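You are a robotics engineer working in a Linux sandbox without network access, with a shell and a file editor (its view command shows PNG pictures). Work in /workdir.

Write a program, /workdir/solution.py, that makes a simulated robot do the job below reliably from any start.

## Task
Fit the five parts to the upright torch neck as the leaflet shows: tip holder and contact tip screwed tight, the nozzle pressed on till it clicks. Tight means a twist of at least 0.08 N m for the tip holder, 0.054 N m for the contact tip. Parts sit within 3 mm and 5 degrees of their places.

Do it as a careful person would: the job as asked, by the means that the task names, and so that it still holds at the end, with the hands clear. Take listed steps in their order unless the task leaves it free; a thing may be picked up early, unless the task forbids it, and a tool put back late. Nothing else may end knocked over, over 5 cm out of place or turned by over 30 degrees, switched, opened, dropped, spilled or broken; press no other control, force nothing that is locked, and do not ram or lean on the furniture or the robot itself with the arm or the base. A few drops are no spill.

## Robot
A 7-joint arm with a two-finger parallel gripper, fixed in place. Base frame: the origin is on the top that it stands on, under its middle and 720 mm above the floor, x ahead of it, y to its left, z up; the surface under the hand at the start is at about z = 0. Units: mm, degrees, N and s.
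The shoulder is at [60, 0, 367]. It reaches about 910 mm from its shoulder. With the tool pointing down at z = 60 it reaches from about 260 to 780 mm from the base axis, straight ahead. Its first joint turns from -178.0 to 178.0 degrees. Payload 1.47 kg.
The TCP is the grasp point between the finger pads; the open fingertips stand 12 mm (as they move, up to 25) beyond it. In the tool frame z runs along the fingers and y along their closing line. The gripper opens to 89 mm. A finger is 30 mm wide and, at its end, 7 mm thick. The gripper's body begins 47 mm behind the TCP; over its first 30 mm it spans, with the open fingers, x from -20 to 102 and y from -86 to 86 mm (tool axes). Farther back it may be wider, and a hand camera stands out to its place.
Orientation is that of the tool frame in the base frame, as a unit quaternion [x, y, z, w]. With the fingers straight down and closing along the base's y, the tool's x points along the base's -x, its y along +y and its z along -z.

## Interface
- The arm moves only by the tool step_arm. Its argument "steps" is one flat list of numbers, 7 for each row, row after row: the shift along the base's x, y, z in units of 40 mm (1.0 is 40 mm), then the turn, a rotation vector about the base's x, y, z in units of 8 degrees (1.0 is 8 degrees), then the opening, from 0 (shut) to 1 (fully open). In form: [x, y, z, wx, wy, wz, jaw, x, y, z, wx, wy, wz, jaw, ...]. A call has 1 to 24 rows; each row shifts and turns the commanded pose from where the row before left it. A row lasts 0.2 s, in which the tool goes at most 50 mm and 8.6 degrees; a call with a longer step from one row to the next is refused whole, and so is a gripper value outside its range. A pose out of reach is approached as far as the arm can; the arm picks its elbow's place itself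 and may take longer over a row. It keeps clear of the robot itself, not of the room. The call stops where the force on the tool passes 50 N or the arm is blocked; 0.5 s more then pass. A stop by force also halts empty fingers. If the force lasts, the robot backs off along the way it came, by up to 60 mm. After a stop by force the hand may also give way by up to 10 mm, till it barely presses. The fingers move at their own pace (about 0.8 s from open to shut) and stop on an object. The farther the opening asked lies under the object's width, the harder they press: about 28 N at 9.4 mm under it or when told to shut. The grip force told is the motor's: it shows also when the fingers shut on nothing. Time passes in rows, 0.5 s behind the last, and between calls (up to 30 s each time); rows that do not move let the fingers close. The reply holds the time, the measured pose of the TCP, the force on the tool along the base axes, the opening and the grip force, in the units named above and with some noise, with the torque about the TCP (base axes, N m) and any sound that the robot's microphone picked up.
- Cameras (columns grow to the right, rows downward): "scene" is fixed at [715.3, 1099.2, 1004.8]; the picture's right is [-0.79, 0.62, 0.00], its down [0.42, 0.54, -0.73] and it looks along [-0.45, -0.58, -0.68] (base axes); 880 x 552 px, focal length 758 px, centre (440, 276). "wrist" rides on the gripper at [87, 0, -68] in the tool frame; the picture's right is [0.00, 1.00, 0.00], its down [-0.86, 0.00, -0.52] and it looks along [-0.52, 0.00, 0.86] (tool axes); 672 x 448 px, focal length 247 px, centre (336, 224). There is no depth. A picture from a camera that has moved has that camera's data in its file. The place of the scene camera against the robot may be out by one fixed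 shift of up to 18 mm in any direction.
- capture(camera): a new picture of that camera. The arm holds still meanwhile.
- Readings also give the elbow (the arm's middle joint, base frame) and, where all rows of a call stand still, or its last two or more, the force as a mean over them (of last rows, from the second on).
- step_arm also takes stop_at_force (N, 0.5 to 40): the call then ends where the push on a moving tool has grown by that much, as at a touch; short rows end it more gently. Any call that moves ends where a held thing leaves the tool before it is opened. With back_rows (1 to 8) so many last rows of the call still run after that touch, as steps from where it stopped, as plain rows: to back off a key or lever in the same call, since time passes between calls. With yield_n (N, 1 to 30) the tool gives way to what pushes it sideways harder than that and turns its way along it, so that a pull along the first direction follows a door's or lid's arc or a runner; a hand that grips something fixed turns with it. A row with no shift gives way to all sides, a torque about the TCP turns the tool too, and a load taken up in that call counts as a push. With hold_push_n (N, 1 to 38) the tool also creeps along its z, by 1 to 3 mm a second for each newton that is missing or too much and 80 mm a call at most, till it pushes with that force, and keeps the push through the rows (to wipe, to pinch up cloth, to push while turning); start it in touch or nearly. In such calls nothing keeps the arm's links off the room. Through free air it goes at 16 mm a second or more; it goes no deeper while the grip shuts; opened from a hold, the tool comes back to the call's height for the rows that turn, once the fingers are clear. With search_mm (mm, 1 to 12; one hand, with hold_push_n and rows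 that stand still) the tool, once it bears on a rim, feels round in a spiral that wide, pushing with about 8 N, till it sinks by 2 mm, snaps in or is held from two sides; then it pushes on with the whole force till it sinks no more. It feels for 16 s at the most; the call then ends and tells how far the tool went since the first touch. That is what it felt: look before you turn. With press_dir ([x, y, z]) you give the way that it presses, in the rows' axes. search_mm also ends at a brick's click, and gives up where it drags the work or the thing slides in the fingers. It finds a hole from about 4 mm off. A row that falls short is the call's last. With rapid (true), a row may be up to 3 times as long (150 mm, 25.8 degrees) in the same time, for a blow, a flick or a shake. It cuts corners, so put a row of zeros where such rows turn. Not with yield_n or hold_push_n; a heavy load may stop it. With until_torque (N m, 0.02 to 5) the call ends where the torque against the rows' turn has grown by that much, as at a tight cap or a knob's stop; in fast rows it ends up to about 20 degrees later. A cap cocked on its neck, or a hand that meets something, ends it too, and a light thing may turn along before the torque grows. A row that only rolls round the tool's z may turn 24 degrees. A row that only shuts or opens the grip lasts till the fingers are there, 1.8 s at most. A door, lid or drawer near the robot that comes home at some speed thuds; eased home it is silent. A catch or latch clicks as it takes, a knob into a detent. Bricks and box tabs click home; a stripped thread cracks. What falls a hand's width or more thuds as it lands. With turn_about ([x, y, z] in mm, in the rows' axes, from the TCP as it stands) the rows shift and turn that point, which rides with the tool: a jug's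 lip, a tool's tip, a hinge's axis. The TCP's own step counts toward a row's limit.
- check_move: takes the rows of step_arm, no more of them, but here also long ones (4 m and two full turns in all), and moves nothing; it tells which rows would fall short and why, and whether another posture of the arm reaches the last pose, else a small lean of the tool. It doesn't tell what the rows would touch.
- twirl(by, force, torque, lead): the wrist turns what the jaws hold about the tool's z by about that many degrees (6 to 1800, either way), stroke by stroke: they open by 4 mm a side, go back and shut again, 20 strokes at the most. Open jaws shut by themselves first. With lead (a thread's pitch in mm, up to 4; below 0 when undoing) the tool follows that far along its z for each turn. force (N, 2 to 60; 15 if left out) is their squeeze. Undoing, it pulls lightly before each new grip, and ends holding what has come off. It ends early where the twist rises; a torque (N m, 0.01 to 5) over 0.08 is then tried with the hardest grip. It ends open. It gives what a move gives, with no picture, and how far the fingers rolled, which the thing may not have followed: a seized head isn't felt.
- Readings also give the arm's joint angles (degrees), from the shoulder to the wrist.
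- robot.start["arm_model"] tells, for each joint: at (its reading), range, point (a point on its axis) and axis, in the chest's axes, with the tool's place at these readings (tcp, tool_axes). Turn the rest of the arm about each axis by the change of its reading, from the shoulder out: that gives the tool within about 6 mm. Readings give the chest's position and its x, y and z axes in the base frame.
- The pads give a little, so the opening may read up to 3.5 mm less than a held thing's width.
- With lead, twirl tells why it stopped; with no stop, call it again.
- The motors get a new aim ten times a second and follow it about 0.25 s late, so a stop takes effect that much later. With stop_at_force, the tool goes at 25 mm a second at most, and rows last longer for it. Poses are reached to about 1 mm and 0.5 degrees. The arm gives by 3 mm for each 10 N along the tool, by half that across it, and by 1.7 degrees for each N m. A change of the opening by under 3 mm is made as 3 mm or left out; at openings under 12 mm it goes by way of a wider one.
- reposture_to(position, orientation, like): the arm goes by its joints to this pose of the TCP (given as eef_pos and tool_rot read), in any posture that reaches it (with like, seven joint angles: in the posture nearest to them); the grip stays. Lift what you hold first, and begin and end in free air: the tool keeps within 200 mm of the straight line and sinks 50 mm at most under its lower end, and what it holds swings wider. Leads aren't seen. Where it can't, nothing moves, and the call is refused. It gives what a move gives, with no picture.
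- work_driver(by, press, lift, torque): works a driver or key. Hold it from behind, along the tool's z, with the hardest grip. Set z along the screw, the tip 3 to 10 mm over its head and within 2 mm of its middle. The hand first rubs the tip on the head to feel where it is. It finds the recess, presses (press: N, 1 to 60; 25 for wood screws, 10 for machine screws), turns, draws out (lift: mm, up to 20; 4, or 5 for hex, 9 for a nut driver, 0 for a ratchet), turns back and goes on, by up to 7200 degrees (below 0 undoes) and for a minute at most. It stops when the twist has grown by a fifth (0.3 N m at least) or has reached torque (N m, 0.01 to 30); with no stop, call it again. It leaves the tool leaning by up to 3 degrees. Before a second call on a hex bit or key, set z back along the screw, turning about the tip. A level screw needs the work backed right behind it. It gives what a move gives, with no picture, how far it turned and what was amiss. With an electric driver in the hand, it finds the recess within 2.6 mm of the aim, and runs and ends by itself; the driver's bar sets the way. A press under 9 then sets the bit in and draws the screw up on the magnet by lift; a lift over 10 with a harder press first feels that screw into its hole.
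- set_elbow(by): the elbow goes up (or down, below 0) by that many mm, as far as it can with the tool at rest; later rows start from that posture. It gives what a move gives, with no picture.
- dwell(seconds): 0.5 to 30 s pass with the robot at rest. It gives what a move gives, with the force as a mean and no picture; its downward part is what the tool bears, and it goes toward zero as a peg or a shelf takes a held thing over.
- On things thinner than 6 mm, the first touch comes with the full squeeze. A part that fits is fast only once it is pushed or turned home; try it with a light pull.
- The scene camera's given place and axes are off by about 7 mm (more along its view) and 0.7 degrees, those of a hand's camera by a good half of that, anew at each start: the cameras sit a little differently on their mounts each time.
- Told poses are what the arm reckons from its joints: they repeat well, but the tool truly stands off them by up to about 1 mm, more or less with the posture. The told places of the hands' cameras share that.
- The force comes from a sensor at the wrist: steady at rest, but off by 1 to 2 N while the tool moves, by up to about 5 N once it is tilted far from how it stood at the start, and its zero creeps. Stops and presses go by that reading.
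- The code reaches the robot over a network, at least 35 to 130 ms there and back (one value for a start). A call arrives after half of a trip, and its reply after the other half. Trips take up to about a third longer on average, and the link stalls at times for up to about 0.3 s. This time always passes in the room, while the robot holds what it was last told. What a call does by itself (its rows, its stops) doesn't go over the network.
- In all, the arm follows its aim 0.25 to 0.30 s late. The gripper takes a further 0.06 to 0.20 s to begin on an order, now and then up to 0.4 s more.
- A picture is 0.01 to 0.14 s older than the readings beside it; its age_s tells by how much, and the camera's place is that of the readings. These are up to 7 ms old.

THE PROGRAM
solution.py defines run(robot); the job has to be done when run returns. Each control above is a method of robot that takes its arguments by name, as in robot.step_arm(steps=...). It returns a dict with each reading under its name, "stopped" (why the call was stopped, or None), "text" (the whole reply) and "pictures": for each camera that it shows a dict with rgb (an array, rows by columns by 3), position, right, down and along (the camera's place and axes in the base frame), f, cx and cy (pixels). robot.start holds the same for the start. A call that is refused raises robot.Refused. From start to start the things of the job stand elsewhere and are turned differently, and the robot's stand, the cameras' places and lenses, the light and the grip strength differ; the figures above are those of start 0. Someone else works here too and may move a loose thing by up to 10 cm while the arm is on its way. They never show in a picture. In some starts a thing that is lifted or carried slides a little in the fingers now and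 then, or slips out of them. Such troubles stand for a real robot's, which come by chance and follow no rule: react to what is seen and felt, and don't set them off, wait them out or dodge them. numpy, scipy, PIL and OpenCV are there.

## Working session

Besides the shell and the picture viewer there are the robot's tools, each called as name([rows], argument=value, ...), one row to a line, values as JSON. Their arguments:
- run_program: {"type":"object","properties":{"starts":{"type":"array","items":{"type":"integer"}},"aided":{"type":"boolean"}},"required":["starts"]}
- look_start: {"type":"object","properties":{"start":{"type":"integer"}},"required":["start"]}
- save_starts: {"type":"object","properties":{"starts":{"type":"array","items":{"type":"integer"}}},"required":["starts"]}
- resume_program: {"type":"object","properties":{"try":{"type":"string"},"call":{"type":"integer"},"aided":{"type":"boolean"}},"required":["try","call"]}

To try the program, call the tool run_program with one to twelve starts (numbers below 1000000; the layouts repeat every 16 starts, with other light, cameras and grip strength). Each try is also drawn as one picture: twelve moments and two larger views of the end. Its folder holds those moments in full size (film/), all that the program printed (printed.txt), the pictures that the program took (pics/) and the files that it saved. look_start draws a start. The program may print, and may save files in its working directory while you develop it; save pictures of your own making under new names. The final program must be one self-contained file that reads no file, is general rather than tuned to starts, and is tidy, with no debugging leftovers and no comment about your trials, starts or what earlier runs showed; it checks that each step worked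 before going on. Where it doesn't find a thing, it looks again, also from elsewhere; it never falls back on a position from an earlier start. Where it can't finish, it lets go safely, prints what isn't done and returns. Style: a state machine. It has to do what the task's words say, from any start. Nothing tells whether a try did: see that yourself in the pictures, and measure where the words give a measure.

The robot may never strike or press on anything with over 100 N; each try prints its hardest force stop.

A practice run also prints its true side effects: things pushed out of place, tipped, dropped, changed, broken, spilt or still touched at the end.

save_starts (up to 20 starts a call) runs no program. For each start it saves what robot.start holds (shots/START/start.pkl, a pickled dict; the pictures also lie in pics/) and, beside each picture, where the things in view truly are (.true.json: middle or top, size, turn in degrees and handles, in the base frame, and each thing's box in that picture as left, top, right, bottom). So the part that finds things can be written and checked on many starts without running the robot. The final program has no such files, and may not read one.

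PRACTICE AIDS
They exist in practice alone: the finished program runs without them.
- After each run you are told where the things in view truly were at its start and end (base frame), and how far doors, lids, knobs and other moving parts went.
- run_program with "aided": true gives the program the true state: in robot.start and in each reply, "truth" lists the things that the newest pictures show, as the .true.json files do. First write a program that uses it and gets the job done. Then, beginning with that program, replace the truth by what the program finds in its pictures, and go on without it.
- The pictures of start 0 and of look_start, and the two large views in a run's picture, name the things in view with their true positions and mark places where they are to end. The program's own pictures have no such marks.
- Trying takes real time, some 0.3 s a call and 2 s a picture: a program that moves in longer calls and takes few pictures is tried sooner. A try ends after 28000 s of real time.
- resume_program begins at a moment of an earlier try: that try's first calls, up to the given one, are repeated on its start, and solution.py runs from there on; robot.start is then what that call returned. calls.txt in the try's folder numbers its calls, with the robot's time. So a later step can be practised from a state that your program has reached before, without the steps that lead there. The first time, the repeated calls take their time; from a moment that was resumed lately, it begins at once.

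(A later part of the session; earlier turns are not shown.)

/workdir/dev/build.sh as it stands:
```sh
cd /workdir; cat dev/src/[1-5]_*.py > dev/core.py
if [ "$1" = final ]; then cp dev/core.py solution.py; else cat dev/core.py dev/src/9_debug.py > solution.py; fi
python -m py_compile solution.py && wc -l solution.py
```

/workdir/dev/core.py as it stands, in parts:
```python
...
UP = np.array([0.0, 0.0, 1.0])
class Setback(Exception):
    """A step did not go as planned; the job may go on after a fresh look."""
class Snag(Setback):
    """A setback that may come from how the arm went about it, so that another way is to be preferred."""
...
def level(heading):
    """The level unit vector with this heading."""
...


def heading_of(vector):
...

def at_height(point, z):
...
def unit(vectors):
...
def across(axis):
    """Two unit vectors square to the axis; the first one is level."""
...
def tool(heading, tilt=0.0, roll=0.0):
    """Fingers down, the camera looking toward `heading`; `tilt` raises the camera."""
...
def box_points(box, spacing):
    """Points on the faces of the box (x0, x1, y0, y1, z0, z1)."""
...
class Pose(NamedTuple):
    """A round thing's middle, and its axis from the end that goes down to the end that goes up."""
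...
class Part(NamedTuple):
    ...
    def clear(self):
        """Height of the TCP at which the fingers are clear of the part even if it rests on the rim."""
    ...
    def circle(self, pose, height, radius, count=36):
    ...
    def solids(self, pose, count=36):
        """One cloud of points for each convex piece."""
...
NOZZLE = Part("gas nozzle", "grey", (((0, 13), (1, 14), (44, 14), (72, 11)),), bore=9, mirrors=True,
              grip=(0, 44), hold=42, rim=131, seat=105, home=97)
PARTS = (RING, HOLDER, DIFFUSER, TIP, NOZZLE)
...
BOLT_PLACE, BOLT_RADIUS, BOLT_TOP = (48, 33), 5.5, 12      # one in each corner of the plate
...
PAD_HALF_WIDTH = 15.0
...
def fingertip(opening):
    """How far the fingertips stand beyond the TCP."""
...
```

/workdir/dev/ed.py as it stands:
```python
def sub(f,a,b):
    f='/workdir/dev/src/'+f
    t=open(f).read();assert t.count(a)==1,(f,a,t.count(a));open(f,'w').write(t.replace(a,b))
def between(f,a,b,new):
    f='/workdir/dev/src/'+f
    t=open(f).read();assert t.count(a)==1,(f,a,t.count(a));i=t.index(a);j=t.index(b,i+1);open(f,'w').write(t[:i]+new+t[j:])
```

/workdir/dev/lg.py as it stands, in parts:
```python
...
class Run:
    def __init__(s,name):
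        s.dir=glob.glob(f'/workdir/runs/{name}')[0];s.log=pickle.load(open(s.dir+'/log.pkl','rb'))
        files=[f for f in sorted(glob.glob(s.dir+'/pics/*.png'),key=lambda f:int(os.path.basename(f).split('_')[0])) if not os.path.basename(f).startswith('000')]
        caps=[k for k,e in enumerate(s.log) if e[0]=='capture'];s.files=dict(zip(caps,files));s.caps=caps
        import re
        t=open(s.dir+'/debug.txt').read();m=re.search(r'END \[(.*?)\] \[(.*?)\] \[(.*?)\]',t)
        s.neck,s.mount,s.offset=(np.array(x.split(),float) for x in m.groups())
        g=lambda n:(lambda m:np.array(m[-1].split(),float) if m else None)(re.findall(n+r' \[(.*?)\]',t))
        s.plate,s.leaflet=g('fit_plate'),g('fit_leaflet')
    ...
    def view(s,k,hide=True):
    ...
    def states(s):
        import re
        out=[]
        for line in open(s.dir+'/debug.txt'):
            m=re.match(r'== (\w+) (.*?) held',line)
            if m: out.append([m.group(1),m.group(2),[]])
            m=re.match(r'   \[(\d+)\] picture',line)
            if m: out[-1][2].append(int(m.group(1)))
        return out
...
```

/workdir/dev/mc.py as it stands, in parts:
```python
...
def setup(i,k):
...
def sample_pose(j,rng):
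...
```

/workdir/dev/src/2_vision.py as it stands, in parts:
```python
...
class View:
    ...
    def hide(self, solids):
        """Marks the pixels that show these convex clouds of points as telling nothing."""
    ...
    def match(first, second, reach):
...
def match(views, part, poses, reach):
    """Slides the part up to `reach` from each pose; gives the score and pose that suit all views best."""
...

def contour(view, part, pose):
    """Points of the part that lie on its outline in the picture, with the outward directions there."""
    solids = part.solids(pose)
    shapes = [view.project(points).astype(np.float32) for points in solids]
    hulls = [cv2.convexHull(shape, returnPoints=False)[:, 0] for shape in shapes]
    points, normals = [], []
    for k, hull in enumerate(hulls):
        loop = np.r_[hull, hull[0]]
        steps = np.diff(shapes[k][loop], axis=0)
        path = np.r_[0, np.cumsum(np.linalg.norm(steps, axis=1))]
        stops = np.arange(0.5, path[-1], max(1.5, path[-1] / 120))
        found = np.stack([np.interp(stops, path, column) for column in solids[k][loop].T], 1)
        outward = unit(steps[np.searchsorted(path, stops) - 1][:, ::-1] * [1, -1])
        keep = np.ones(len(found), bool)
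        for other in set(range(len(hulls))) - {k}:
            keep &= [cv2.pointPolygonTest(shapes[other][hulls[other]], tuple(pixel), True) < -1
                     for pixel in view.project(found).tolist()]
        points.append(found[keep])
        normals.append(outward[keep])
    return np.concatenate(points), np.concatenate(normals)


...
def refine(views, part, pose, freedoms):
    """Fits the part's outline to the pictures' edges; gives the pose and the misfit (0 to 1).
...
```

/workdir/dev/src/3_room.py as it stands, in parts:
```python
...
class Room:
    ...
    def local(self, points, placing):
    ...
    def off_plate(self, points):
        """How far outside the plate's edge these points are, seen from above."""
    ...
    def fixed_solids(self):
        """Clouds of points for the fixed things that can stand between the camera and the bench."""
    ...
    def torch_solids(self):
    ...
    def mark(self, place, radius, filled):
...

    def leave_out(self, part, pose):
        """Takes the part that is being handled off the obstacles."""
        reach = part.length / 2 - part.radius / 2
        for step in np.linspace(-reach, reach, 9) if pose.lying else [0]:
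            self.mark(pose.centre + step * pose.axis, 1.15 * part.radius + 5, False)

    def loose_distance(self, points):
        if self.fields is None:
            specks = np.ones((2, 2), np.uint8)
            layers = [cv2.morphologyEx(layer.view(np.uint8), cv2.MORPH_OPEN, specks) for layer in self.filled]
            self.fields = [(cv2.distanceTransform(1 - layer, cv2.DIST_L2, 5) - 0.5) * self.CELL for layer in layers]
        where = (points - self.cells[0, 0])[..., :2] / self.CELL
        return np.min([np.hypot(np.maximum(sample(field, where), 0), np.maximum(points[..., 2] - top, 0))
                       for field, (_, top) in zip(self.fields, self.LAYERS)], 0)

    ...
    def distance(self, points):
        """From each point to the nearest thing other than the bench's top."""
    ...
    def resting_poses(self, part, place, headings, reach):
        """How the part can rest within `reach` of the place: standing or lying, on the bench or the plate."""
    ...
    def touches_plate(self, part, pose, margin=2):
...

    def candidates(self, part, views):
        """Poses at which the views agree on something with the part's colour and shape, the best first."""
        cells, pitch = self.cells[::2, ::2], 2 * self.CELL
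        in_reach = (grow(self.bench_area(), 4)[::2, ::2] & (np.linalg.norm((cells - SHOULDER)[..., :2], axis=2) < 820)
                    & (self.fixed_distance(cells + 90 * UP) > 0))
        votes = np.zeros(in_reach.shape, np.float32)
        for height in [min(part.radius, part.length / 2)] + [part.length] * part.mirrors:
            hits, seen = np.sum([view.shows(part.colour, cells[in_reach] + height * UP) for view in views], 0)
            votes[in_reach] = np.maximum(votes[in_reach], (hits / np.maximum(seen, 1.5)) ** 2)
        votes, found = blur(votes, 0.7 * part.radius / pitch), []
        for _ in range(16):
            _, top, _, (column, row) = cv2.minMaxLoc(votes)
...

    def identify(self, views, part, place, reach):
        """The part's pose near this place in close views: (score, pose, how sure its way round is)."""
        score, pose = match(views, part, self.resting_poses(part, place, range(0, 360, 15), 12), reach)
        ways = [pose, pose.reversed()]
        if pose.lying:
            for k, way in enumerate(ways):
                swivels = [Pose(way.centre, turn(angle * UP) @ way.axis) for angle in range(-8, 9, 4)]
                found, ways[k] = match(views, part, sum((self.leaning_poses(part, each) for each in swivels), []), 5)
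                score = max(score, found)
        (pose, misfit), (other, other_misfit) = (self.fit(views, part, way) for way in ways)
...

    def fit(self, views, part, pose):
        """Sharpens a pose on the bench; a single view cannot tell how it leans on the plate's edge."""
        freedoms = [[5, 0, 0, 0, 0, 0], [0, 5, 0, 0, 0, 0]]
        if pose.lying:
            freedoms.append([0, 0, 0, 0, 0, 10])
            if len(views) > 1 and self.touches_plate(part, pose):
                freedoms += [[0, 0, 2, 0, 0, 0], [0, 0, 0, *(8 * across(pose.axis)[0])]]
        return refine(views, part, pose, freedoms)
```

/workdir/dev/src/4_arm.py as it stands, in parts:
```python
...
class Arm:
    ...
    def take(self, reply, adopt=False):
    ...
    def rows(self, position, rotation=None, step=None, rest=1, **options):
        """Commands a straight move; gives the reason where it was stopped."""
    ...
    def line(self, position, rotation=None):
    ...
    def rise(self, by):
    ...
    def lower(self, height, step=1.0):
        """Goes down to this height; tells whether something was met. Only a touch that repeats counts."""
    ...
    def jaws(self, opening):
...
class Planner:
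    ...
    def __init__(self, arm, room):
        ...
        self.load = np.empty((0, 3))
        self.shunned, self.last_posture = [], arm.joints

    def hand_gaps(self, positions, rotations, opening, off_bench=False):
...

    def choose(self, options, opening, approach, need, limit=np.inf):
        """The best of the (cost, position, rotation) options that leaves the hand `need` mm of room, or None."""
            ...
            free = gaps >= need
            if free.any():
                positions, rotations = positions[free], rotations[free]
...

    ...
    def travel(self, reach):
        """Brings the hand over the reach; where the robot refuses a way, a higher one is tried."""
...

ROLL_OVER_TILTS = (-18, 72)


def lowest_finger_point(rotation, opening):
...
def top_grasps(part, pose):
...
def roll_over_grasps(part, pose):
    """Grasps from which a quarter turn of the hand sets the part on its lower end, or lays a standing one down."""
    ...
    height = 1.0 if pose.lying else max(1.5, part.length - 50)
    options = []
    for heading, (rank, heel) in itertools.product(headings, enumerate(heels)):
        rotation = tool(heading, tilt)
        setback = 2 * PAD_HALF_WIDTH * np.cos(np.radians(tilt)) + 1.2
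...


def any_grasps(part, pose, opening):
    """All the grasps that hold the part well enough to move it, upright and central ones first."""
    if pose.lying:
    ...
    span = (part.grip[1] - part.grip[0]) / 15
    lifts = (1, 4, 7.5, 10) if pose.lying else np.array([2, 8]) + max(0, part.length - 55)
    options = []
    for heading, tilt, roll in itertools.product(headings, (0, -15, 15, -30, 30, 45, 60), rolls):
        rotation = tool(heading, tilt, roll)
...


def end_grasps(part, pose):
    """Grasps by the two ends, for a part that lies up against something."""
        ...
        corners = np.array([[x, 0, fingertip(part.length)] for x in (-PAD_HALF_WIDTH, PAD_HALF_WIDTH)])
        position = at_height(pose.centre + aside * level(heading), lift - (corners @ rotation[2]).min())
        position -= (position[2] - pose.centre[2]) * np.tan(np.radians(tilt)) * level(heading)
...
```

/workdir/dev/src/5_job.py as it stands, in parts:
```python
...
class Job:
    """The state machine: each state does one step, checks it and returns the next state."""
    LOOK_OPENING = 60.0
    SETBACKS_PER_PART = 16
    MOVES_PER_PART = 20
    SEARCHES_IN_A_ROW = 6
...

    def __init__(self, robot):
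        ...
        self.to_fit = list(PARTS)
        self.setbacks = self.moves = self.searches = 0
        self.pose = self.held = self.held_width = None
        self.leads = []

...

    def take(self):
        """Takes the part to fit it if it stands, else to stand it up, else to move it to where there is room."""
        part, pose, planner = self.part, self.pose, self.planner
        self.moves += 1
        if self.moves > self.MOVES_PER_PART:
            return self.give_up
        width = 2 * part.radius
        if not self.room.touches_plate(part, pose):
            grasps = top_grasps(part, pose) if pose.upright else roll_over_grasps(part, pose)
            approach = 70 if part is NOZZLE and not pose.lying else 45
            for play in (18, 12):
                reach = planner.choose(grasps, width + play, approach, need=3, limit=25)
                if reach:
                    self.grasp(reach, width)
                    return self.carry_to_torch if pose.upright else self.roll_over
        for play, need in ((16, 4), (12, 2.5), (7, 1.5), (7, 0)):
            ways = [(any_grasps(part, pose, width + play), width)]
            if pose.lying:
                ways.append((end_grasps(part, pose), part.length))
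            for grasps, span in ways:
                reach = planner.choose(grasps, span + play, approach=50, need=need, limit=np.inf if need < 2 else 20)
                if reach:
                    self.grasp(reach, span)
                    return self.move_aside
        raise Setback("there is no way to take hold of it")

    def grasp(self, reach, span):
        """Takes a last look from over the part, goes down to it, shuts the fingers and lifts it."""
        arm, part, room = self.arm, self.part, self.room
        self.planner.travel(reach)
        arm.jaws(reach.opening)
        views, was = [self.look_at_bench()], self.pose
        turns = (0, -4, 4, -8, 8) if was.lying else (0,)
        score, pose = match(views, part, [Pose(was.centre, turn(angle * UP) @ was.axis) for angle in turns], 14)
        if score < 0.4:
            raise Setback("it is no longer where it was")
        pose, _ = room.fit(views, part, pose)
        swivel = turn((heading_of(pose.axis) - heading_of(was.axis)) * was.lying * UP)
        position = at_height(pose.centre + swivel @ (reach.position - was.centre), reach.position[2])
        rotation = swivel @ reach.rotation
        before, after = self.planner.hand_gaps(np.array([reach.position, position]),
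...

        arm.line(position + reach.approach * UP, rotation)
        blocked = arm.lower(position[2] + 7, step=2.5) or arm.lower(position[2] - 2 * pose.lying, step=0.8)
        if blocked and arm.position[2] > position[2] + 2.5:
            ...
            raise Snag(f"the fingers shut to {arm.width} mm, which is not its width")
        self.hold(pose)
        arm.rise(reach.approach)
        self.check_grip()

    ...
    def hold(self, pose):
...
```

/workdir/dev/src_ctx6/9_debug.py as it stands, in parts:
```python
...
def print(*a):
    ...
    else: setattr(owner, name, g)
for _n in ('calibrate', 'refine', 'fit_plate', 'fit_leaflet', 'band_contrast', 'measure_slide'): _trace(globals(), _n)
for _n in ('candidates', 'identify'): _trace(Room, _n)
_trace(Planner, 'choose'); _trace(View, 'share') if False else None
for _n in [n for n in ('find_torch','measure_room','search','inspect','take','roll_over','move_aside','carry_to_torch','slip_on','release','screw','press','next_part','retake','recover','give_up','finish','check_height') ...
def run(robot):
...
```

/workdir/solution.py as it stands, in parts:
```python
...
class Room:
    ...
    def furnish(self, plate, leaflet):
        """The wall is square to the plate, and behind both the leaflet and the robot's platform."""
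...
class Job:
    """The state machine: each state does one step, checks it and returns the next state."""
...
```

```bash
cd /workdir/dev; python - <<'EOF'
from ed import *
# ---- room
between('3_room.py','    def leave_out(self, part, pose):','    def loose_distance','''    def leave_out(self, part, pose):
        """Takes the part that is being handled off the obstacles, and with it a loose thing that it rests on."""
        reach, margin = part.length / 2 - part.radius / 2, 30 if self.perch_height(part, pose) else 5
        for step in np.linspace(-reach, reach, 9) if pose.lying else [0]:
            self.mark(pose.centre + step * pose.axis, 1.15 * part.radius + margin, False)

''')
sub('3_room.py','''    def candidates(self, part, views):''','''    def perch_height(self, part, pose):
        """Height of the loose thing that the part rests on or leans against; 0 where there is none."""
        depth = part.radius - abs(pose.axis[2]) * part.length / 4 if pose.lying else part.length / 2
        return 0.0 if pose.centre[2] - depth < 2.5 or self.touches_plate(part, pose) else pose.centre[2] - depth

    def on_bench(self, part, pose):
        return not (self.touches_plate(part, pose) or self.perch_height(part, pose))

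    def ways_out(self, part, pose, length):
        """Level strokes along which the part can slide, first those that end in the open and don't set it rolling."""
        body = np.concatenate([part.circle(pose, height, part.radius, 12) for height in np.linspace(0, part.length, 9)])
        ways = np.array([level(heading_of(pose.axis) + angle) for angle in range(0, 360, 15)])
        gaps = self.distance(body + np.linspace(0, length * ways, 16)[:, :, None]).min(2)
        ends = at_height(pose.centre, 3) + length * ways
        merit = (np.minimum(self.distance(ends), 30) + np.minimum(self.distance(ends + 100 * UP), 90) / 2
                 - np.maximum(np.linalg.norm(ends - self.neck, axis=1) - 220, 0) + 8 * abs(ways @ pose.axis))
        return [length * ways[k] for k in np.argsort(-merit) if gaps[:, k].min() > min(gaps[0, k], 1.5) - 0.7]

    def candidates(self, part, views):''')
sub('3_room.py','''    def identify(self, views, part, place, reach):
        """The part's pose near this place in close views: (score, pose, how sure its way round is)."""
        score, pose = match(views, part, self.resting_poses(part, place, range(0, 360, 15), 12), reach)
''','''    def identify(self, views, part, place, reach):
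        """The part's pose near this place in close views: (score, pose, how sure its way round is)."""
        resting = self.resting_poses(part, place, range(0, 360, 15), 12)
        score, pose = match(views, part, resting, reach)
        if len(views) > 1 and score < 0.8:
            raised = match_raised(views, part, match(views[-1:], part, resting, reach)[1])
            if raised[0] > max(score + 0.12, 0.75):
                score, pose = raised
''')
between('3_room.py','    def fit(self, views, part, pose):','        return refine(views, part, pose, freedoms)','''    def fit(self, views, part, pose):
        """Sharpens a pose; a single view cannot tell how high the part rests on another thing or how it leans."""
        freedoms = [[5, 0, 0, 0, 0, 0], [0, 5, 0, 0, 0, 0], [0, 0, 0, 0, 0, 10 * pose.lying]]
        if len(views) > 1 and not self.on_bench(part, pose):
            freedoms += [[0, 0, 2, 0, 0, 0], [0, 0, 0, *(8 * pose.lying * across(pose.axis)[0])]]
''')
sub('2_vision.py','''def contour(view, part, pose):''','''def match_raised(views, part, pose):
    """Likewise for a part that rests on another thing, and so is nearer to the last camera than it seemed."""
    sight = unit(views[-1].place - pose.centre)
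    axes = [unit(pose.axis + lean * sight) for lean in ((-0.6, -0.3, 0, 0.3, 0.6) if pose.lying else (0,))]
    poses = [Pose(pose.centre + up / sight[2] * sight, axis) for up in range(3, 22, 3) for axis in axes]
    return match(views, part, poses, 4)


def contour(view, part, pose):''')
# ---- planner
sub('4_arm.py','''        self.shunned, self.last_posture = [], arm.joints
''','''        self.last_posture = arm.joints
        self.shunned, self.barred = [], []      # postures that gave trouble, and reaches that are not to be repeated
''')
between('4_arm.py','    def choose(self, options','            if free.any():','''    def choose(self, options, opening, approach, need, limit=np.inf, onward=()):
        """The best of the (cost, position, rotation) options that leaves the hand `need` mm of room, or None.

        The room is needed over the position too, and at the `onward` shifts from it.
        """
        options, best, lowest = sorted(options, key=lambda option: option[0]), None, limit
        for first in range(0, len(options), 60):
            costs, positions, rotations = map(np.array, zip(*options[first:first + 60]))
            if costs[0] > lowest - 2:
                break
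            gaps = np.min([self.hand_gaps(positions + shift, rotations, opening)
                           for shift in (0, approach * UP, *onward)], 0)
            free = gaps >= need
            for reach in self.barred:
                free &= ((np.linalg.norm(positions - reach.position, axis=1) > 5)
                         | (abs((rotations * reach.rotation).sum(1)).min(1) < np.cos(np.radians(10))))
''')
sub('4_arm.py','''def any_grasps(part, pose, opening):
    """All the grasps that hold the part well enough to move it, upright and central ones first."""''','''def any_grasps(part, pose, opening, floor):
    """All the grasps over this floor that hold the part well enough to move it, upright and central ones first."""''')
sub('4_arm.py','''    lifts = (1, 4, 7.5, 10) if pose.lying else np.array([2, 8]) + max(0, part.length - 55)
''','''    lifts = floor + (FINGER_LIFTS if pose.lying else np.array([2, 8]) + max(0, part.length - 55))
''')
sub('4_arm.py','''ROLL_OVER_TILTS = (-18, 72)
''','''ROLL_OVER_TILTS = (-18, 72)
FINGER_LIFTS = np.array([1, 4, 7.5, 10])    # heights tried for the fingertips; the last two clear the plate
''')
sub('4_arm.py','''def end_grasps(part, pose):''','''def end_grasps(part, pose, floor):''')
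sub('4_arm.py','''    options = []
    for flip, tilt, aside, lift in itertools.product((-90, 90), (0, -15, 15, -30, 30), range(-12, 13, 3), (1, 4, 7.5)):
''','''    options = []
    for flip, tilt, aside, lift in itertools.product((-90, 90), LEANS, range(-12, 13, 3), FINGER_LIFTS[:3]):
''')
sub('4_arm.py','''level(heading), lift - (corners @ rotation[2]).min())''','''level(heading), floor + lift - (corners @ rotation[2]).min())''')
sub('4_arm.py','''FINGER_LIFTS = np.array''','''LEANS = (0, -15, 15, -30, 30)
FINGER_LIFTS = np.array''')
sub('4_arm.py','''itertools.product(headings, (0, -15, 15, -30, 30, 45, 60), rolls)''','''itertools.product(headings, LEANS + (45, 60), rolls)''')
t=open('src/4_arm.py').read().rstrip('\n')+'''


def pushes(part, pose, way, floor):
    """Places for the shut fingers just behind the part, from which they can push it this way."""
    body, sideways = np.concatenate(part.solids(pose, 12)), np.cross(UP, way)
    fingers = box_points((-PAD_HALF_WIDTH, PAD_HALF_WIDTH, -7.5, 7.5, fingertip(0) - 20, fingertip(0)), 2.5)
    top, rear = body[:, 2].max(), ((body - pose.centre) @ way).min()
    options = []
    for quarter, tilt, roll, lift in itertools.product(range(4), LEANS, LEANS, (1.5, 7.5, BOLT_TOP + 2)):
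        rotation = tool(heading_of(way) + 90 * quarter, tilt, roll)
        points = fingers @ rotation.T
        height = floor + lift - points[:, 2].min()
        face = points[height + points[:, 2] < top - 3] @ sideways
        if len(face):
            start = pose.centre + (rear - 3 - (points[height + points[:, 2] < top + 1] @ way).max()) * way
            cost = (abs(tilt) + abs(roll)) / 8 + lift / 4 + max(12 - np.ptp(face), 0) / 2
            options += [(cost + 8 * abs(share - 0.5),
                         at_height(start - (face.min() + share * np.ptp(face)) * sideways, height), rotation)
                        for share in ((0.5, 0.2, 0.8) if np.ptp(face) > 12 else (0.5,))]
    return options


'''
open('src/4_arm.py','w').write(t)
# ---- job
between('5_job.py','    def take(self):','    def grasp(self, reach, span):','''    def take(self):
        """Takes the part to fit it if it stands, else to stand it up, else to move it to where there is room."""
        part, pose, planner = self.part, self.pose, self.planner
        self.moves += 1
        if self.moves > self.MOVES_PER_PART:
            return self.give_up
        if self.misses >= 2:
            return self.shove
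        width, floor = 2 * part.radius, self.room.perch_height(part, pose)
        if self.room.on_bench(part, pose):
            grasps = top_grasps(part, pose) if pose.upright else roll_over_grasps(part, pose)
            approach = 70 if part is NOZZLE and not pose.lying else 45
            for play in (18, 12):
                reach = planner.choose(grasps, width + play, approach, need=3, limit=25)
                if reach:
                    self.grasp(reach, width)
                    return self.carry_to_torch if pose.upright else self.roll_over
        for play, need in ((16, 4), (12, 2.5), (7, 1.5), (7, 0)):
            ways = [(any_grasps(part, pose, width + play, floor), width)]
            if pose.lying:
                ways.append((end_grasps(part, pose, floor), part.length))
            for grasps, span in ways:
                reach = planner.choose(grasps, span + play, approach=50, need=need, limit=np.inf if need < 2 else 20)
                if reach:
                    self.grasp(reach, span)
                    return self.move_aside
        return self.shove

    def shove(self):
        """Pushes a part that cannot be taken where it lies out into the open, with the shut fingers."""
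        arm, part, pose, planner = self.arm, self.part, self.pose, self.planner
        self.misses = 0
        for stroke in self.room.ways_out(part, pose, self.SHOVE_LENGTH)[:10]:
            options = pushes(part, pose, unit(stroke), self.room.perch_height(part, pose))
            reach = planner.choose(options, 0, approach=50, need=1.5, onward=np.linspace(stroke / 3, stroke, 3))
            if reach:
                break
        else:
            planner.barred = []
            raise Setback("there is no way to get at it")
        planner.barred.append(reach)
        arm.jaws(0.0)
        planner.travel(reach)
        if arm.lower(reach.position[2] + 12, step=2.5) or arm.lower(reach.position[2], step=0.8):
            if arm.position[2] > reach.position[2] + 1.5:
                raise Snag("the fingers met something on the way down")
            arm.rise(1)
        arm.rows(arm.aim + stroke, step=2.5, stop_at_force=6.0)
        arm.line(arm.position - 2 * unit(stroke))
        arm.rise(reach.approach)
        self.leads = [Pose(pose.centre + stroke, pose.axis)]
        return self.inspect

''')
sub('5_job.py','''        arm.line(position + reach.approach * UP, rotation)
''','''        self.misses += 1
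        self.planner.barred.append(reach)
        arm.line(position + reach.approach * UP, rotation)
''')
sub('5_job.py','''        self.hold(pose)
        arm.rise(reach.approach)
''','''        self.misses, self.planner.barred = 0, []
        self.hold(pose)
        arm.rise(reach.approach)
''')
sub('5_job.py','''        self.setbacks = self.moves = self.searches = 0
        self.pose =''','''        self.setbacks = self.moves = self.searches = self.misses = 0
        self.pose =''')
sub('5_job.py','''    LOOK_OPENING = 60.0
''','''    LOOK_OPENING = 60.0
    SHOVE_LENGTH = 48.0
''')
sub('9_debug.py',"'inspect','take',","'inspect','take','shove',")
sub('9_debug.py',"'band_contrast', 'measure_slide')","'band_contrast', 'measure_slide', 'match_raised')")
EOF
awk 'length>120 {print FILENAME":"FNR": "$0}' src/[1-5]*.py; sh build.sh; head -c 300 src/5_job.py; tail -c 200 src_ctx6/4_arm.py | od -c | tail -3
cat > idchk.py <<'EOF'
"""Replays the close looks of logged runs through identify."""
from lg import *
import re,core
P={p.name:p for p in PARTS}
raised=[]
_mr=core.match_raised
def mr(*a):
    r=_mr(*a);raised.append(r);return r
core.match_raised=mr
for d in sorted(sum((glob.glob('/workdir/runs/'+g) for g in sys.argv[1:]),[])):
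    try:r=Run(os.path.basename(d))
    except Exception as e: continue
    room=r.room();L=open(d+'/debug.txt').read().split('\n');st=None
    for i,l in enumerate(L):
        m=re.match(r'== (\w+) (.*?) held',l)
        if m: st,part,ks=m.group(1),P.get(m.group(2)),[];prev=None
        m=re.match(r'   \[(\d+)\] picture',l)
        if m: ks.append(int(m.group(1)))
        if st=='inspect' and l.startswith('   identify'):
            sc=float(l.split('(')[1].split()[0]);c=np.array(l.split('P([')[1].split(']')[0].split(),float)
            if len(ks)>1 and sc<0.85:
                room.torch_top=max([120]+[p.home+p.length for p in PARTS[:PARTS.index(part)]])
                vs=[r.view(k) for k in ks[-3:]]
                for v in vs: v.hide(room.fixed_solids()+room.torch_solids())
                raised.clear();s2,p2,su=room.identify(vs,part,prev,25)
                print(os.path.basename(d),part.name[:12],len(ks),f'was {sc:.2f}',c,f'now {s2:.2f}',p2.centre,f'el {np.degrees(np.arcsin(p2.axis[2])):.0f} sure {su:.1f} perch {room.perch_height(part,p2):.1f}','raised',[f'{x[0]:.2f}' for x in raised])
            prev=c
EOF
python idchk.py '03[157]*' '040*'
```

```text
1867 solution.py
# ---------------------------------------------------------------- the job

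class Job:
    """The state machine: each state does one step, checks it and returns the next state."""
    LOOK_OPENING = 60.0
    SHOVE_LENGTH = 48.0
    SETBACKS_PER_PART = 16
    MOVES_PER_PART = 20
    SEARCHES_IN_A_ROW0000260   n   )   )  \n                   r   e   t   u   r   n       o
0000300   p   t   i   o   n   s  \n  \n
0000310
031_start3 contact tip 2 was 0.82 [633.8 272.   16.5] now 0.82 [633.8 272.   16.5] el 90 sure 2.3 perch 0.0 raised []
031_start3 gas nozzle 2 was 0.82 [648.  147.3  14. ] now 0.82 [648.1 147.3  14. ] el 0 sure 4.0 perch 0.0 raised ['0.77']
031_start4 gas nozzle 2 was 0.82 [552.5 323.9  14. ] now 0.82 [552.5 323.9  14. ] el 0 sure 2.3 perch 0.0 raised ['0.70']
031_start5 contact tip 2 was 0.84 [ 539.6 -343.    16.5] now 0.84 [ 539.6 -343.    16.5] el 90 sure 1.8 perch 0.0 raised []
031_start5 gas nozzle 2 was 0.73 [ 499.3 -373.9   14. ] now 0.73 [ 499.3 -373.9   14. ] el 0 sure 3.3 perch 0.0 raised ['0.71']
031_start8 gas nozzle 2 was 0.76 [134.9 559.2  14. ] now 0.76 [134.9 559.2  14. ] el 0 sure 2.1 perch 0.0 raised ['0.79']
035_start2 contact tip 2 was 0.81 [557.6 349.3  16.5] now 0.81 [557.5 349.3  16.5] el 90 sure 2.3 perch 0.0 raised []
035_start3 gas nozzle 2 was 0.75 [688.3 226.5  14. ] now 0.75 [688.3 226.5  14. ] el 0 sure 3.4 perch 0.0 raised ['0.80']
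037_start16 gas nozzle 2 was 0.79 [ 72.6 557.9  14. ] now 0.79 [ 72.6 557.9  14. ] el 0 sure 4.6 perch 0.0 raised ['0.77']
037_start20 contact tip 2 was 0.84 [522.4 326.6  16.5] now 0.84 [522.4 326.6  16.5] el 90 sure 2.6 perch 0.0 raised []
037_start22 contact tip 2 was 0.81 [ 538.8 -343.    16.5] now 0.81 [ 538.8 -343.    16.5] el 90 sure 2.7 perch 0.0 raised []
040_start24 contact tip 2 was 0.50 [249.1 643.6  16.5] now 0.93 [247.2 645.8  17.8] el 6 sure 0.8 perch 12.7 raised ['0.93']
040_start24 contact tip 3 was 0.55 [249.1 643.6  16.5] now 0.91 [247.3 645.8  17.6] el 2 sure 0.9 perch 12.0 raised ['0.84']
040_start24 contact tip 4 was 0.43 [242.3 652.5  16.5] now 0.88 [247.2 645.9  17.7] el 2 sure 2.1 perch 12.1 raised ['0.87']
040_start24 contact tip 2 was 0.55 [241.9 649.4   5.9] now 0.93 [247.5 646.   18.2] el 7 sure 1.7 perch 13.2 raised ['0.93']
040_start24 contact tip 3 was 0.52 [245.2 648.   16.5] now 0.91 [247.2 646.1  18. ] el 3 sure 1.0 perch 12.4 raised ['0.85']
040_start24 contact tip 4 was 0.43 [244.7 648.7  16.5] now 0.88 [247.3 645.8  17.8] el 3 sure 1.5 perch 12.4 raised ['0.87']
040_start24 contact tip 2 was 0.47 [249.6 642.5  16.5] now 0.91 [247.3 645.8  17.6] el 2 sure 1.2 perch 12.0 raised ['0.87']
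040_start24 contact tip 3 was 0.43 [251.9 638.3  16.5] now 0.89 [247.3 645.8  17.7] el 3 sure 2.2 perch 12.2 raised ['0.89']
040_start24 contact tip 2 was 0.50 [249.7 643.1  16.5] now 0.93 [247.  646.   17.5] el 6 sure 0.3 perch 12.4 raised ['0.92']
040_start24 contact tip 3 was 0.55 [248.4 644.3  16.5] now 0.91 [247.2 645.9  17.3] el 2 sure 1.2 perch 11.7 raised ['0.86']
040_start24 contact tip 4 was 0.43 [243.1 651.8  16.5] now 0.88 [247.2 645.9  17.4] el 3 sure 2.3 perch 11.9 raised ['0.87']
040_start24 contact tip 2 was 0.47 [248.9 643.6  16.5] now 0.91 [247.2 645.9  17.7] el 2 sure 1.3 perch 12.0 raised ['0.88']
040_start24 contact tip 3 was 0.42 [251.6 638.4  16.5] now 0.88 [247.2 645.9  17.8] el 3 sure 2.1 perch 12.3 raised ['0.88']
040_start24 contact tip 2 was 0.50 [250.1 642.6  16.5] now 0.93 [247.1 646.   17.6] el 6 sure 1.2 perch 12.5 raised ['0.93']
040_start24 contact tip 3 was 0.56 [249.  643.8  16.5] now 0.91 [247.2 645.9  17.6] el 0 sure 1.2 perch 11.7 raised ['0.84']
040_start24 contact tip 4 was 0.43 [242.5 652.9  16.5] now 0.88 [247.2 645.9  17.8] el 3 sure 1.5 perch 12.3 raised ['0.88']
040_start26 contact tip 2 was 0.79 [637.3 270.5  16.5] now 0.80 [637.3 270.5  16.5] el 90 sure 2.7 perch 0.0 raised ['0.77']
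040_start26 gas nozzle 2 was 0.83 [609.5  98.8  14. ] now 0.83 [609.6  98.5  14. ] el 0 sure 0.3 perch 0.0 raised ['0.77']
040_start27 contact tip 2 was 0.82 [438.2 469.7  16.5] now 0.82 [438.2 469.7  16.5] el 90 sure 1.4 perch 0.0 raised []
040_start27 gas nozzle 2 was 0.80 [415.2 335.5  14. ] now 0.80 [415.2 335.5  14. ] el 0 sure 3.7 perch 0.0 raised ['0.78']
040_start27 gas nozzle 2 was 0.82 [495.4 327.4  14. ] now 0.82 [495.4 327.4  14. ] el 0 sure 2.5 perch 0.0 raised []
```

```bash
cd /workdir/dev; python - <<'EOF'
from ed import *
sub('2_vision.py','for up in range(3, 22, 3)','for up in range(6, 22, 3)')
EOF
sh build.sh; cat > mc3.py <<'EOF'
from mc import *
def plan_shove(j):
    part,pose=j.part,j.pose
    for n,stroke in enumerate(j.room.ways_out(part,pose,j.SHOVE_LENGTH)[:10]):
        o=pushes(part,pose,unit(stroke),0)
        reach=j.planner.choose(o,0,approach=50,need=1.5,onward=np.linspace(stroke/3,stroke,3))
        if reach: return n,stroke,reach
    return None
def one(seed):
    rng=np.random.default_rng(seed);i=int(rng.integers(16));k=seed%5
    j=setup(i,k);j.pose=sample_pose(j,rng);t=time.process_time();out=[]
    loc=j.room.local(j.pose.centre,j.room.plate);h=(heading_of(j.pose.axis)-j.room.plate[2])%180 if j.pose.lying else -1
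    for _ in range(4):
        nxt=j.take().__name__ if False else (lambda s:s.__name__)(j.take())
        if nxt!='shove': out.append(nxt);break
        r=plan_shove(j)
        if not r: out.append(f'NONE ways={len(j.room.ways_out(j.part,j.pose,48))}');break
        n,stroke,reach=r;c=j.pose.centre+stroke
        out.append(f'shove#{n} dir{(heading_of(stroke)-j.room.plate[2])%360:.0f} lean{np.degrees(np.arccos(-reach.rotation[2,2])):.0f} z{reach.position[2]:.0f}')
        c[2]=(6 if j.room.off_plate(c)<0 else 0)+(j.part.radius if j.pose.lying else j.part.length/2);j.pose=Pose(c,j.pose.axis)
    return seed,i,k,loc,h,out,time.process_time()-t
if __name__=='__main__':
    with Pool(2) as p: R=p.map(one,range(int(sys.argv[1]),int(sys.argv[2])))
    for r in R:
        if len(r[5])>1 or 'NONE' in r[5][0]: print(r[0],r[1],PARTS[r[2]].name,r[3],round(r[4]),r[5],f'{r[6]:.0f}s')
EOF
OMP_NUM_THREADS=1 OPENBLAS_NUM_THREADS=1 timeout 570 python mc3.py 0 900
```

```text
1867 solution.py
3 12 contact tip [66.2 -0.2  5.9] 80 ['shove#0 dir50 lean30 z32', 'roll_over'] 1s
98 5 contact tip [-66.8  -2.9   5.9] 77 ['shove#0 dir227 lean30 z32', 'roll_over'] 1s
110 9 insulating ring [46.5 -5.2 12. ] -1 ['NONE ways=6'] 8s
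111 7 tip holder [ 3.7 52.9  7.9] 6 ['shove#3 dir171 lean33 z37', 'shove#0 dir6 lean33 z37', 'move_aside'] 5s
125 7 insulating ring [24.7 83.7 14. ] 169 ['shove#0 dir349 lean30 z43', 'roll_over'] 2s
138 10 contact tip [ 31.2 -29.   11.9] 73 ['shove#1 dir253 lean33 z35', 'move_aside'] 3s
165 9 insulating ring [39.8  5.7 20. ] 36 ['NONE ways=7'] 10s
218 9 contact tip [-62.2  51.2   5.9] 169 ['shove#0 dir19 lean41 z30', 'NONE ways=4'] 4s
243 14 contact tip [70.5 15.9  5.9] 60 ['shove#0 dir60 lean30 z32', 'roll_over'] 1s
248 8 contact tip [  0.4 -56.8   5.9] 36 ['shove#4 dir216 lean21 z30', 'move_aside'] 4s
291 0 tip holder [38.4 -0.9 13.9] 107 ['NONE ways=5'] 7s
298 7 contact tip [-73.4   0.4   5.9] 135 ['shove#0 dir180 lean30 z32', 'move_aside'] 1s
338 8 contact tip [-40.5 -57.7   5.9] 40 ['shove#0 dir220 lean33 z35', 'roll_over'] 1s
343 0 contact tip [-36.6  53.2   5.9] 21 ['shove#0 dir171 lean33 z29', 'roll_over'] 1s
383 4 contact tip [66.   9.5  5.9] 79 ['shove#0 dir49 lean30 z32', 'roll_over'] 1s
416 10 tip holder [ 36.  -11.   13.9] 96 ['NONE ways=3'] 5s
453 11 contact tip [ -2.7 -53.1   5.9] 161 ['shove#4 dir326 lean21 z30', 'roll_over'] 3s
462 10 gas diffuser [25.5 50.7 11. ] 176 ['shove#2 dir26 lean33 z44', 'roll_over'] 5s
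472 4 gas diffuser [ 40.5 -13.2  17. ] 111 ['shove#3 dir51 lean33 z35', 'move_aside'] 7s
473 5 contact tip [-36.7  55.6   5.9] 151 ['shove#0 dir151 lean30 z32', 'move_aside'] 1s
477 9 gas diffuser [20.5 51.5 11. ] 175 ['shove#1 dir25 lean33 z44', 'roll_over'] 3s
483 3 contact tip [-33.5  23.2  11.9] 73 ['shove#1 dir238 lean33 z35', 'move_aside'] 4s
503 4 contact tip [ 30.4 -50.4   5.9] 179 ['shove#4 dir344 lean15 z29', 'move_aside'] 4s
523 4 contact tip [ 32.8 -54.3   5.9] 23 ['shove#0 dir338 lean15 z29', 'roll_over'] 1s
548 5 contact tip [ 13.9 -40.5  11.9] 26 ['NONE ways=9'] 10s
553 10 contact tip [ 24.6 -37.9  11.9] 60 ['shove#4 dir240 lean33 z35', 'move_aside'] 6s
558 7 contact tip [23.3 51.8  5.9] 15 ['shove#1 dir15 lean30 z32', 'roll_over'] 2s
573 11 contact tip [-28.3  56.2   5.9] 147 ['shove#3 dir162 lean15 z29', 'roll_over'] 3s
588 1 contact tip [-23.5  55.6   5.9] 29 ['shove#2 dir149 lean21 z30', 'roll_over'] 2s
598 1 contact tip [  2.8 -56.2   5.9] 33 ['shove#5 dir213 lean21 z30', 'move_aside'] 4s
633 10 contact tip [ 40.8 -57.9   5.9] 41 ['shove#2 dir356 lean30 z30', 'roll_over'] 2s
646 9 tip holder [-86.7  51.    7.9] 141 ['shove#2 dir231 lean33 z37', 'move_aside'] 3s
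663 14 contact tip [ 5.2 56.   5.9] 33 ['shove#4 dir33 lean30 z32', 'roll_over'] 3s
668 9 contact tip [72.8 -6.1  5.9] 49 ['shove#0 dir49 lean30 z32', 'move_aside'] 1s
698 13 contact tip [ 73.  -25.2   5.9] 50 ['shove#0 dir50 leannan z32', 'move_aside'] 1s
713 7 contact tip [66.6 -1.2  5.9] 104 ['shove#0 dir314 lean30 z32', 'roll_over'] 1s
723 11 contact tip [72.6 -0.5  5.9] 129 ['shove#0 dir309 lean30 z32', 'roll_over'] 1s
733 13 contact tip [66.2  7.8  5.9] 77 ['shove#0 dir47 lean30 z32', 'roll_over'] 1s
758 11 contact tip [22.5 53.4  5.9] 5 ['shove#4 dir20 lean15 z29', 'roll_over'] 4s
778 14 contact tip [15.8 56.3  5.9] 27 ['shove#3 dir27 lean30 z32', 'move_aside'] 3s
783 14 contact tip [-52.  -55.1   5.9] 27 ['shove#0 dir207 lean21 z30', 'roll_over'] 1s
801 7 tip holder [-56.8  51.9   7.9] 179 ['shove#0 dir179 lean33 z37', 'move_aside'] 2s
806 7 tip holder [ 0.7 57.6  7.9] 143 ['shove#0 dir23 lean30 z32', 'move_aside'] 2s
808 13 contact tip [-29.7  38.6  11.9] 89 ['NONE ways=7'] 8s
858 2 contact tip [ 40.1 -51.4   5.9] 169 ['shove#0 dir349 lean30 z36', 'roll_over'] 1s
876 7 tip holder [-27.7  59.5   7.9] 111 ['NONE ways=2'] 2s
878 15 contact tip [-25.8 -50.8   5.9] 6 ['shove#4 dir201 lean30 z32', 'move_aside'] 3s/workdir/dev/mc3.py:19: RuntimeWarning: invalid value encountered in arccos
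  out.append(f'shove#{n} dir{(heading_of(stroke)-j.room.plate[2])%360:.0f} lean{np.degrees(np.arccos(-reach.rotation[2,2])):.0f} z{reach.position[2]:.0f}')
```

```bash
cd /workdir/dev; python - <<'EOF'
from ed import *
sub('4_arm.py','''    options = []
    for quarter, tilt, roll, lift in itertools.product(range(4), LEANS, LEANS, (1.5, 7.5, BOLT_TOP + 2)):
''','''    options, leans = [], LEANS + (-45, 45)
    for quarter, tilt, roll, lift in itertools.product(range(4), leans, leans, (1.5, 7.5, BOLT_TOP + 2)):
''')
sub('3_room.py','''    def ways_out(self, part, pose, length):
        """Level strokes along which the part can slide, first those that end in the open and don't set it rolling."""''','''    def ways_out(self, part, pose, length):
        """The best strokes along which the part can slide: those that end in the open and don't set it rolling."""''')
sub('3_room.py','''min(gaps[0, k], 1.5) - 0.7]
''','''min(gaps[0, k], 1.5) - 0.7][:8]
''')
sub('5_job.py','''        for stroke in self.room.ways_out(part, pose, self.SHOVE_LENGTH)[:10]:
''','''        for stroke in self.room.ways_out(part, pose, 48) + self.room.ways_out(part, pose, 22):
''')
sub('5_job.py','''    SHOVE_LENGTH = 48.0
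''','')
t=open('mc3.py').read().replace("j.room.ways_out(part,pose,j.SHOVE_LENGTH)[:10]","j.room.ways_out(part,pose,48)+j.room.ways_out(part,pose,22)").replace("range(int(sys.argv[1]),int(sys.argv[2]))","eval(sys.argv[1]),chunksize=1")
open('mc3.py','w').write(t)
EOF
sh build.sh; OMP_NUM_THREADS=1 OPENBLAS_NUM_THREADS=1 timeout 570 python mc3.py '[110,165,218,291,416,548,808,876,111]'
```

```text
1866 solution.py
110 9 insulating ring [46.5 -5.2 12. ] -1 ['shove#12 dir57 lean45 z30', 'move_aside'] 32s
165 9 insulating ring [39.8  5.7 20. ] 36 ['shove#14 dir291 lean41 z43', 'move_aside'] 41s
218 9 contact tip [-62.2  51.2   5.9] 169 ['shove#0 dir19 lean41 z30', 'shove#4 dir19 lean45 z30', 'move_aside'] 7s
291 0 tip holder [38.4 -0.9 13.9] 107 ['shove#10 dir92 lean15 z39', 'move_aside'] 24s
416 10 tip holder [ 36.  -11.   13.9] 96 ['shove#7 dir66 lean41 z36', 'shove#5 dir306 lean47 z43', 'move_aside'] 30s
548 5 contact tip [ 13.9 -40.5  11.9] 26 ['NONE ways=8'] 29s
808 13 contact tip [-29.7  38.6  11.9] 89 ['shove#3 dir74 lean60 z32', 'roll_over'] 8s
876 7 tip holder [-27.7  59.5   7.9] 111 ['shove#0 dir6 lean47 z32', 'move_aside'] 2s
111 7 tip holder [ 3.7 52.9  7.9] 6 ['shove#2 dir6 lean45 z30', 'move_aside'] 4s
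```

```bash
cd /workdir/runs; grep -nE "\b(864\.[0-9]|863\.[0-9]|866\.[0-9])" 040_start31/calls.txt | cut -c1-160; grep -nE "\b(637\.[0-9]|636\.[0-9])" 040_start24/calls.txt | cut -c1-160; head -3 040_start31/calls.txt | cut -c1-200; grep -E "fit_plate|fit_leaflet|END" 040_start24/debug.txt 040_start31/debug.txt
```

```text
513:513 863.3 s step_arm
514:514 864.3 s step_arm
515:515 866.1 s step_arm
369:369 636.5 s step_arm
370:370 637.6 s step_arm
1 0.1 s capture
2 1.7 s step_arm
3 2.8 s reposture_to
040_start24/debug.txt:   fit_leaflet [-61.92 528.53 372.5 ] 0.6s
040_start24/debug.txt:   fit_plate [252.33 462.66  90.5 ] 0.0s
040_start24/debug.txt:   fit_leaflet [-64.72 531.93 373.5 ] 0.6s
040_start24/debug.txt:   fit_plate [252.   464.98  90.25] 0.0s
040_start24/debug.txt:  END [251.   464.98   0.  ] [-0.94  0.46 -3.07  0.26 -0.11 -0.07] [ 0.52 -1.85 -0.  ] cpu 34 left ['contact tip', 'gas nozzle']
040_start31/debug.txt:   fit_leaflet [396.17 -52.94 465.75] 0.6s
040_start31/debug.txt:   fit_plate [435.82 250.61  -0.25] 0.0s
040_start31/debug.txt:   fit_leaflet [392.06 -51.23 465.75] 0.6s
040_start31/debug.txt:   fit_plate [434.22 252.32   1.  ] 0.0s
040_start31/debug.txt:  END [434.47 252.07   0.  ] [-0.16 -2.    0.39  0.09  0.09 -0.03] [ 1.48 -1.61 -0.  ] cpu 69 left ['contact tip', 'gas nozzle']
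```

```bash
cd /workdir/dev; cat > mkresume.py <<'EOF'
"""Appends a development-only preamble so that a resumed try goes on with part K."""
import sys
from lg import *
r=Run(sys.argv[1]);k=int(sys.argv[2]);extra=sys.argv[3] if len(sys.argv)>3 else ''
open('/workdir/solution.py','a').write(f'''
def _resumed(self):
    self.room.neck=np.array({r.neck.tolist()});self.mount=np.array({r.mount.tolist()});self.offset=np.array({r.offset.tolist()})
    self.room.furnish(np.array({r.plate.tolist()}),np.array({r.leaflet.tolist()}));self.calibrated=True
    self.to_fit=list(PARTS[{k}:]);self.room.torch_top=max([120]+[p.home+p.length for p in PARTS[:{k}]])
    print('   fit_plate',self.room.plate);print('   fit_leaflet',self.room.leaflet)
    {extra}
    return self.search
Job.find_torch=_resumed
''')
EOF
sh build.sh; python mkresume.py 040_start31 3
```

```text
1866 solution.py
```

resume_program(try="040_start31", call=514)

```text
start 31: the program ran to its end; ended at 1388 s after 274 calls; force stops 1, the hardest at 50 N; side effects: none; picture: runs/041_start31/film.png
truly, at the start (base frame, mm): insulating ring middle [487.0, 132.0, 6.0], turned -110.0 degrees; gas diffuser middle [589.0, 217.0, 10.0], turned 89.0 degrees; tip holder middle [352.0, 401.0, 8.0], turned 35.0 degrees; contact tip middle [422.0, 163.0, 6.0], turned 112.0 degrees; gas nozzle middle [537.0, 217.0, 14.0], turned -86.0 degrees; leaflet middle [386.0, -58.0, 133.0], turned -164.0 degrees
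truly, at the end (base frame, mm): insulating ring middle [435.0, 252.0, 91.0], turned -100.0 degrees; contact tip middle [435.0, 252.0, 149.0], turned -89.0 degrees; gas nozzle middle [435.0, 252.0, 133.0], turned 161.0 degrees; leaflet middle [386.0, -58.0, 133.0], turned -164.0 degrees
contact tip: the fingers met something on the way down
All five parts are fitted.
```

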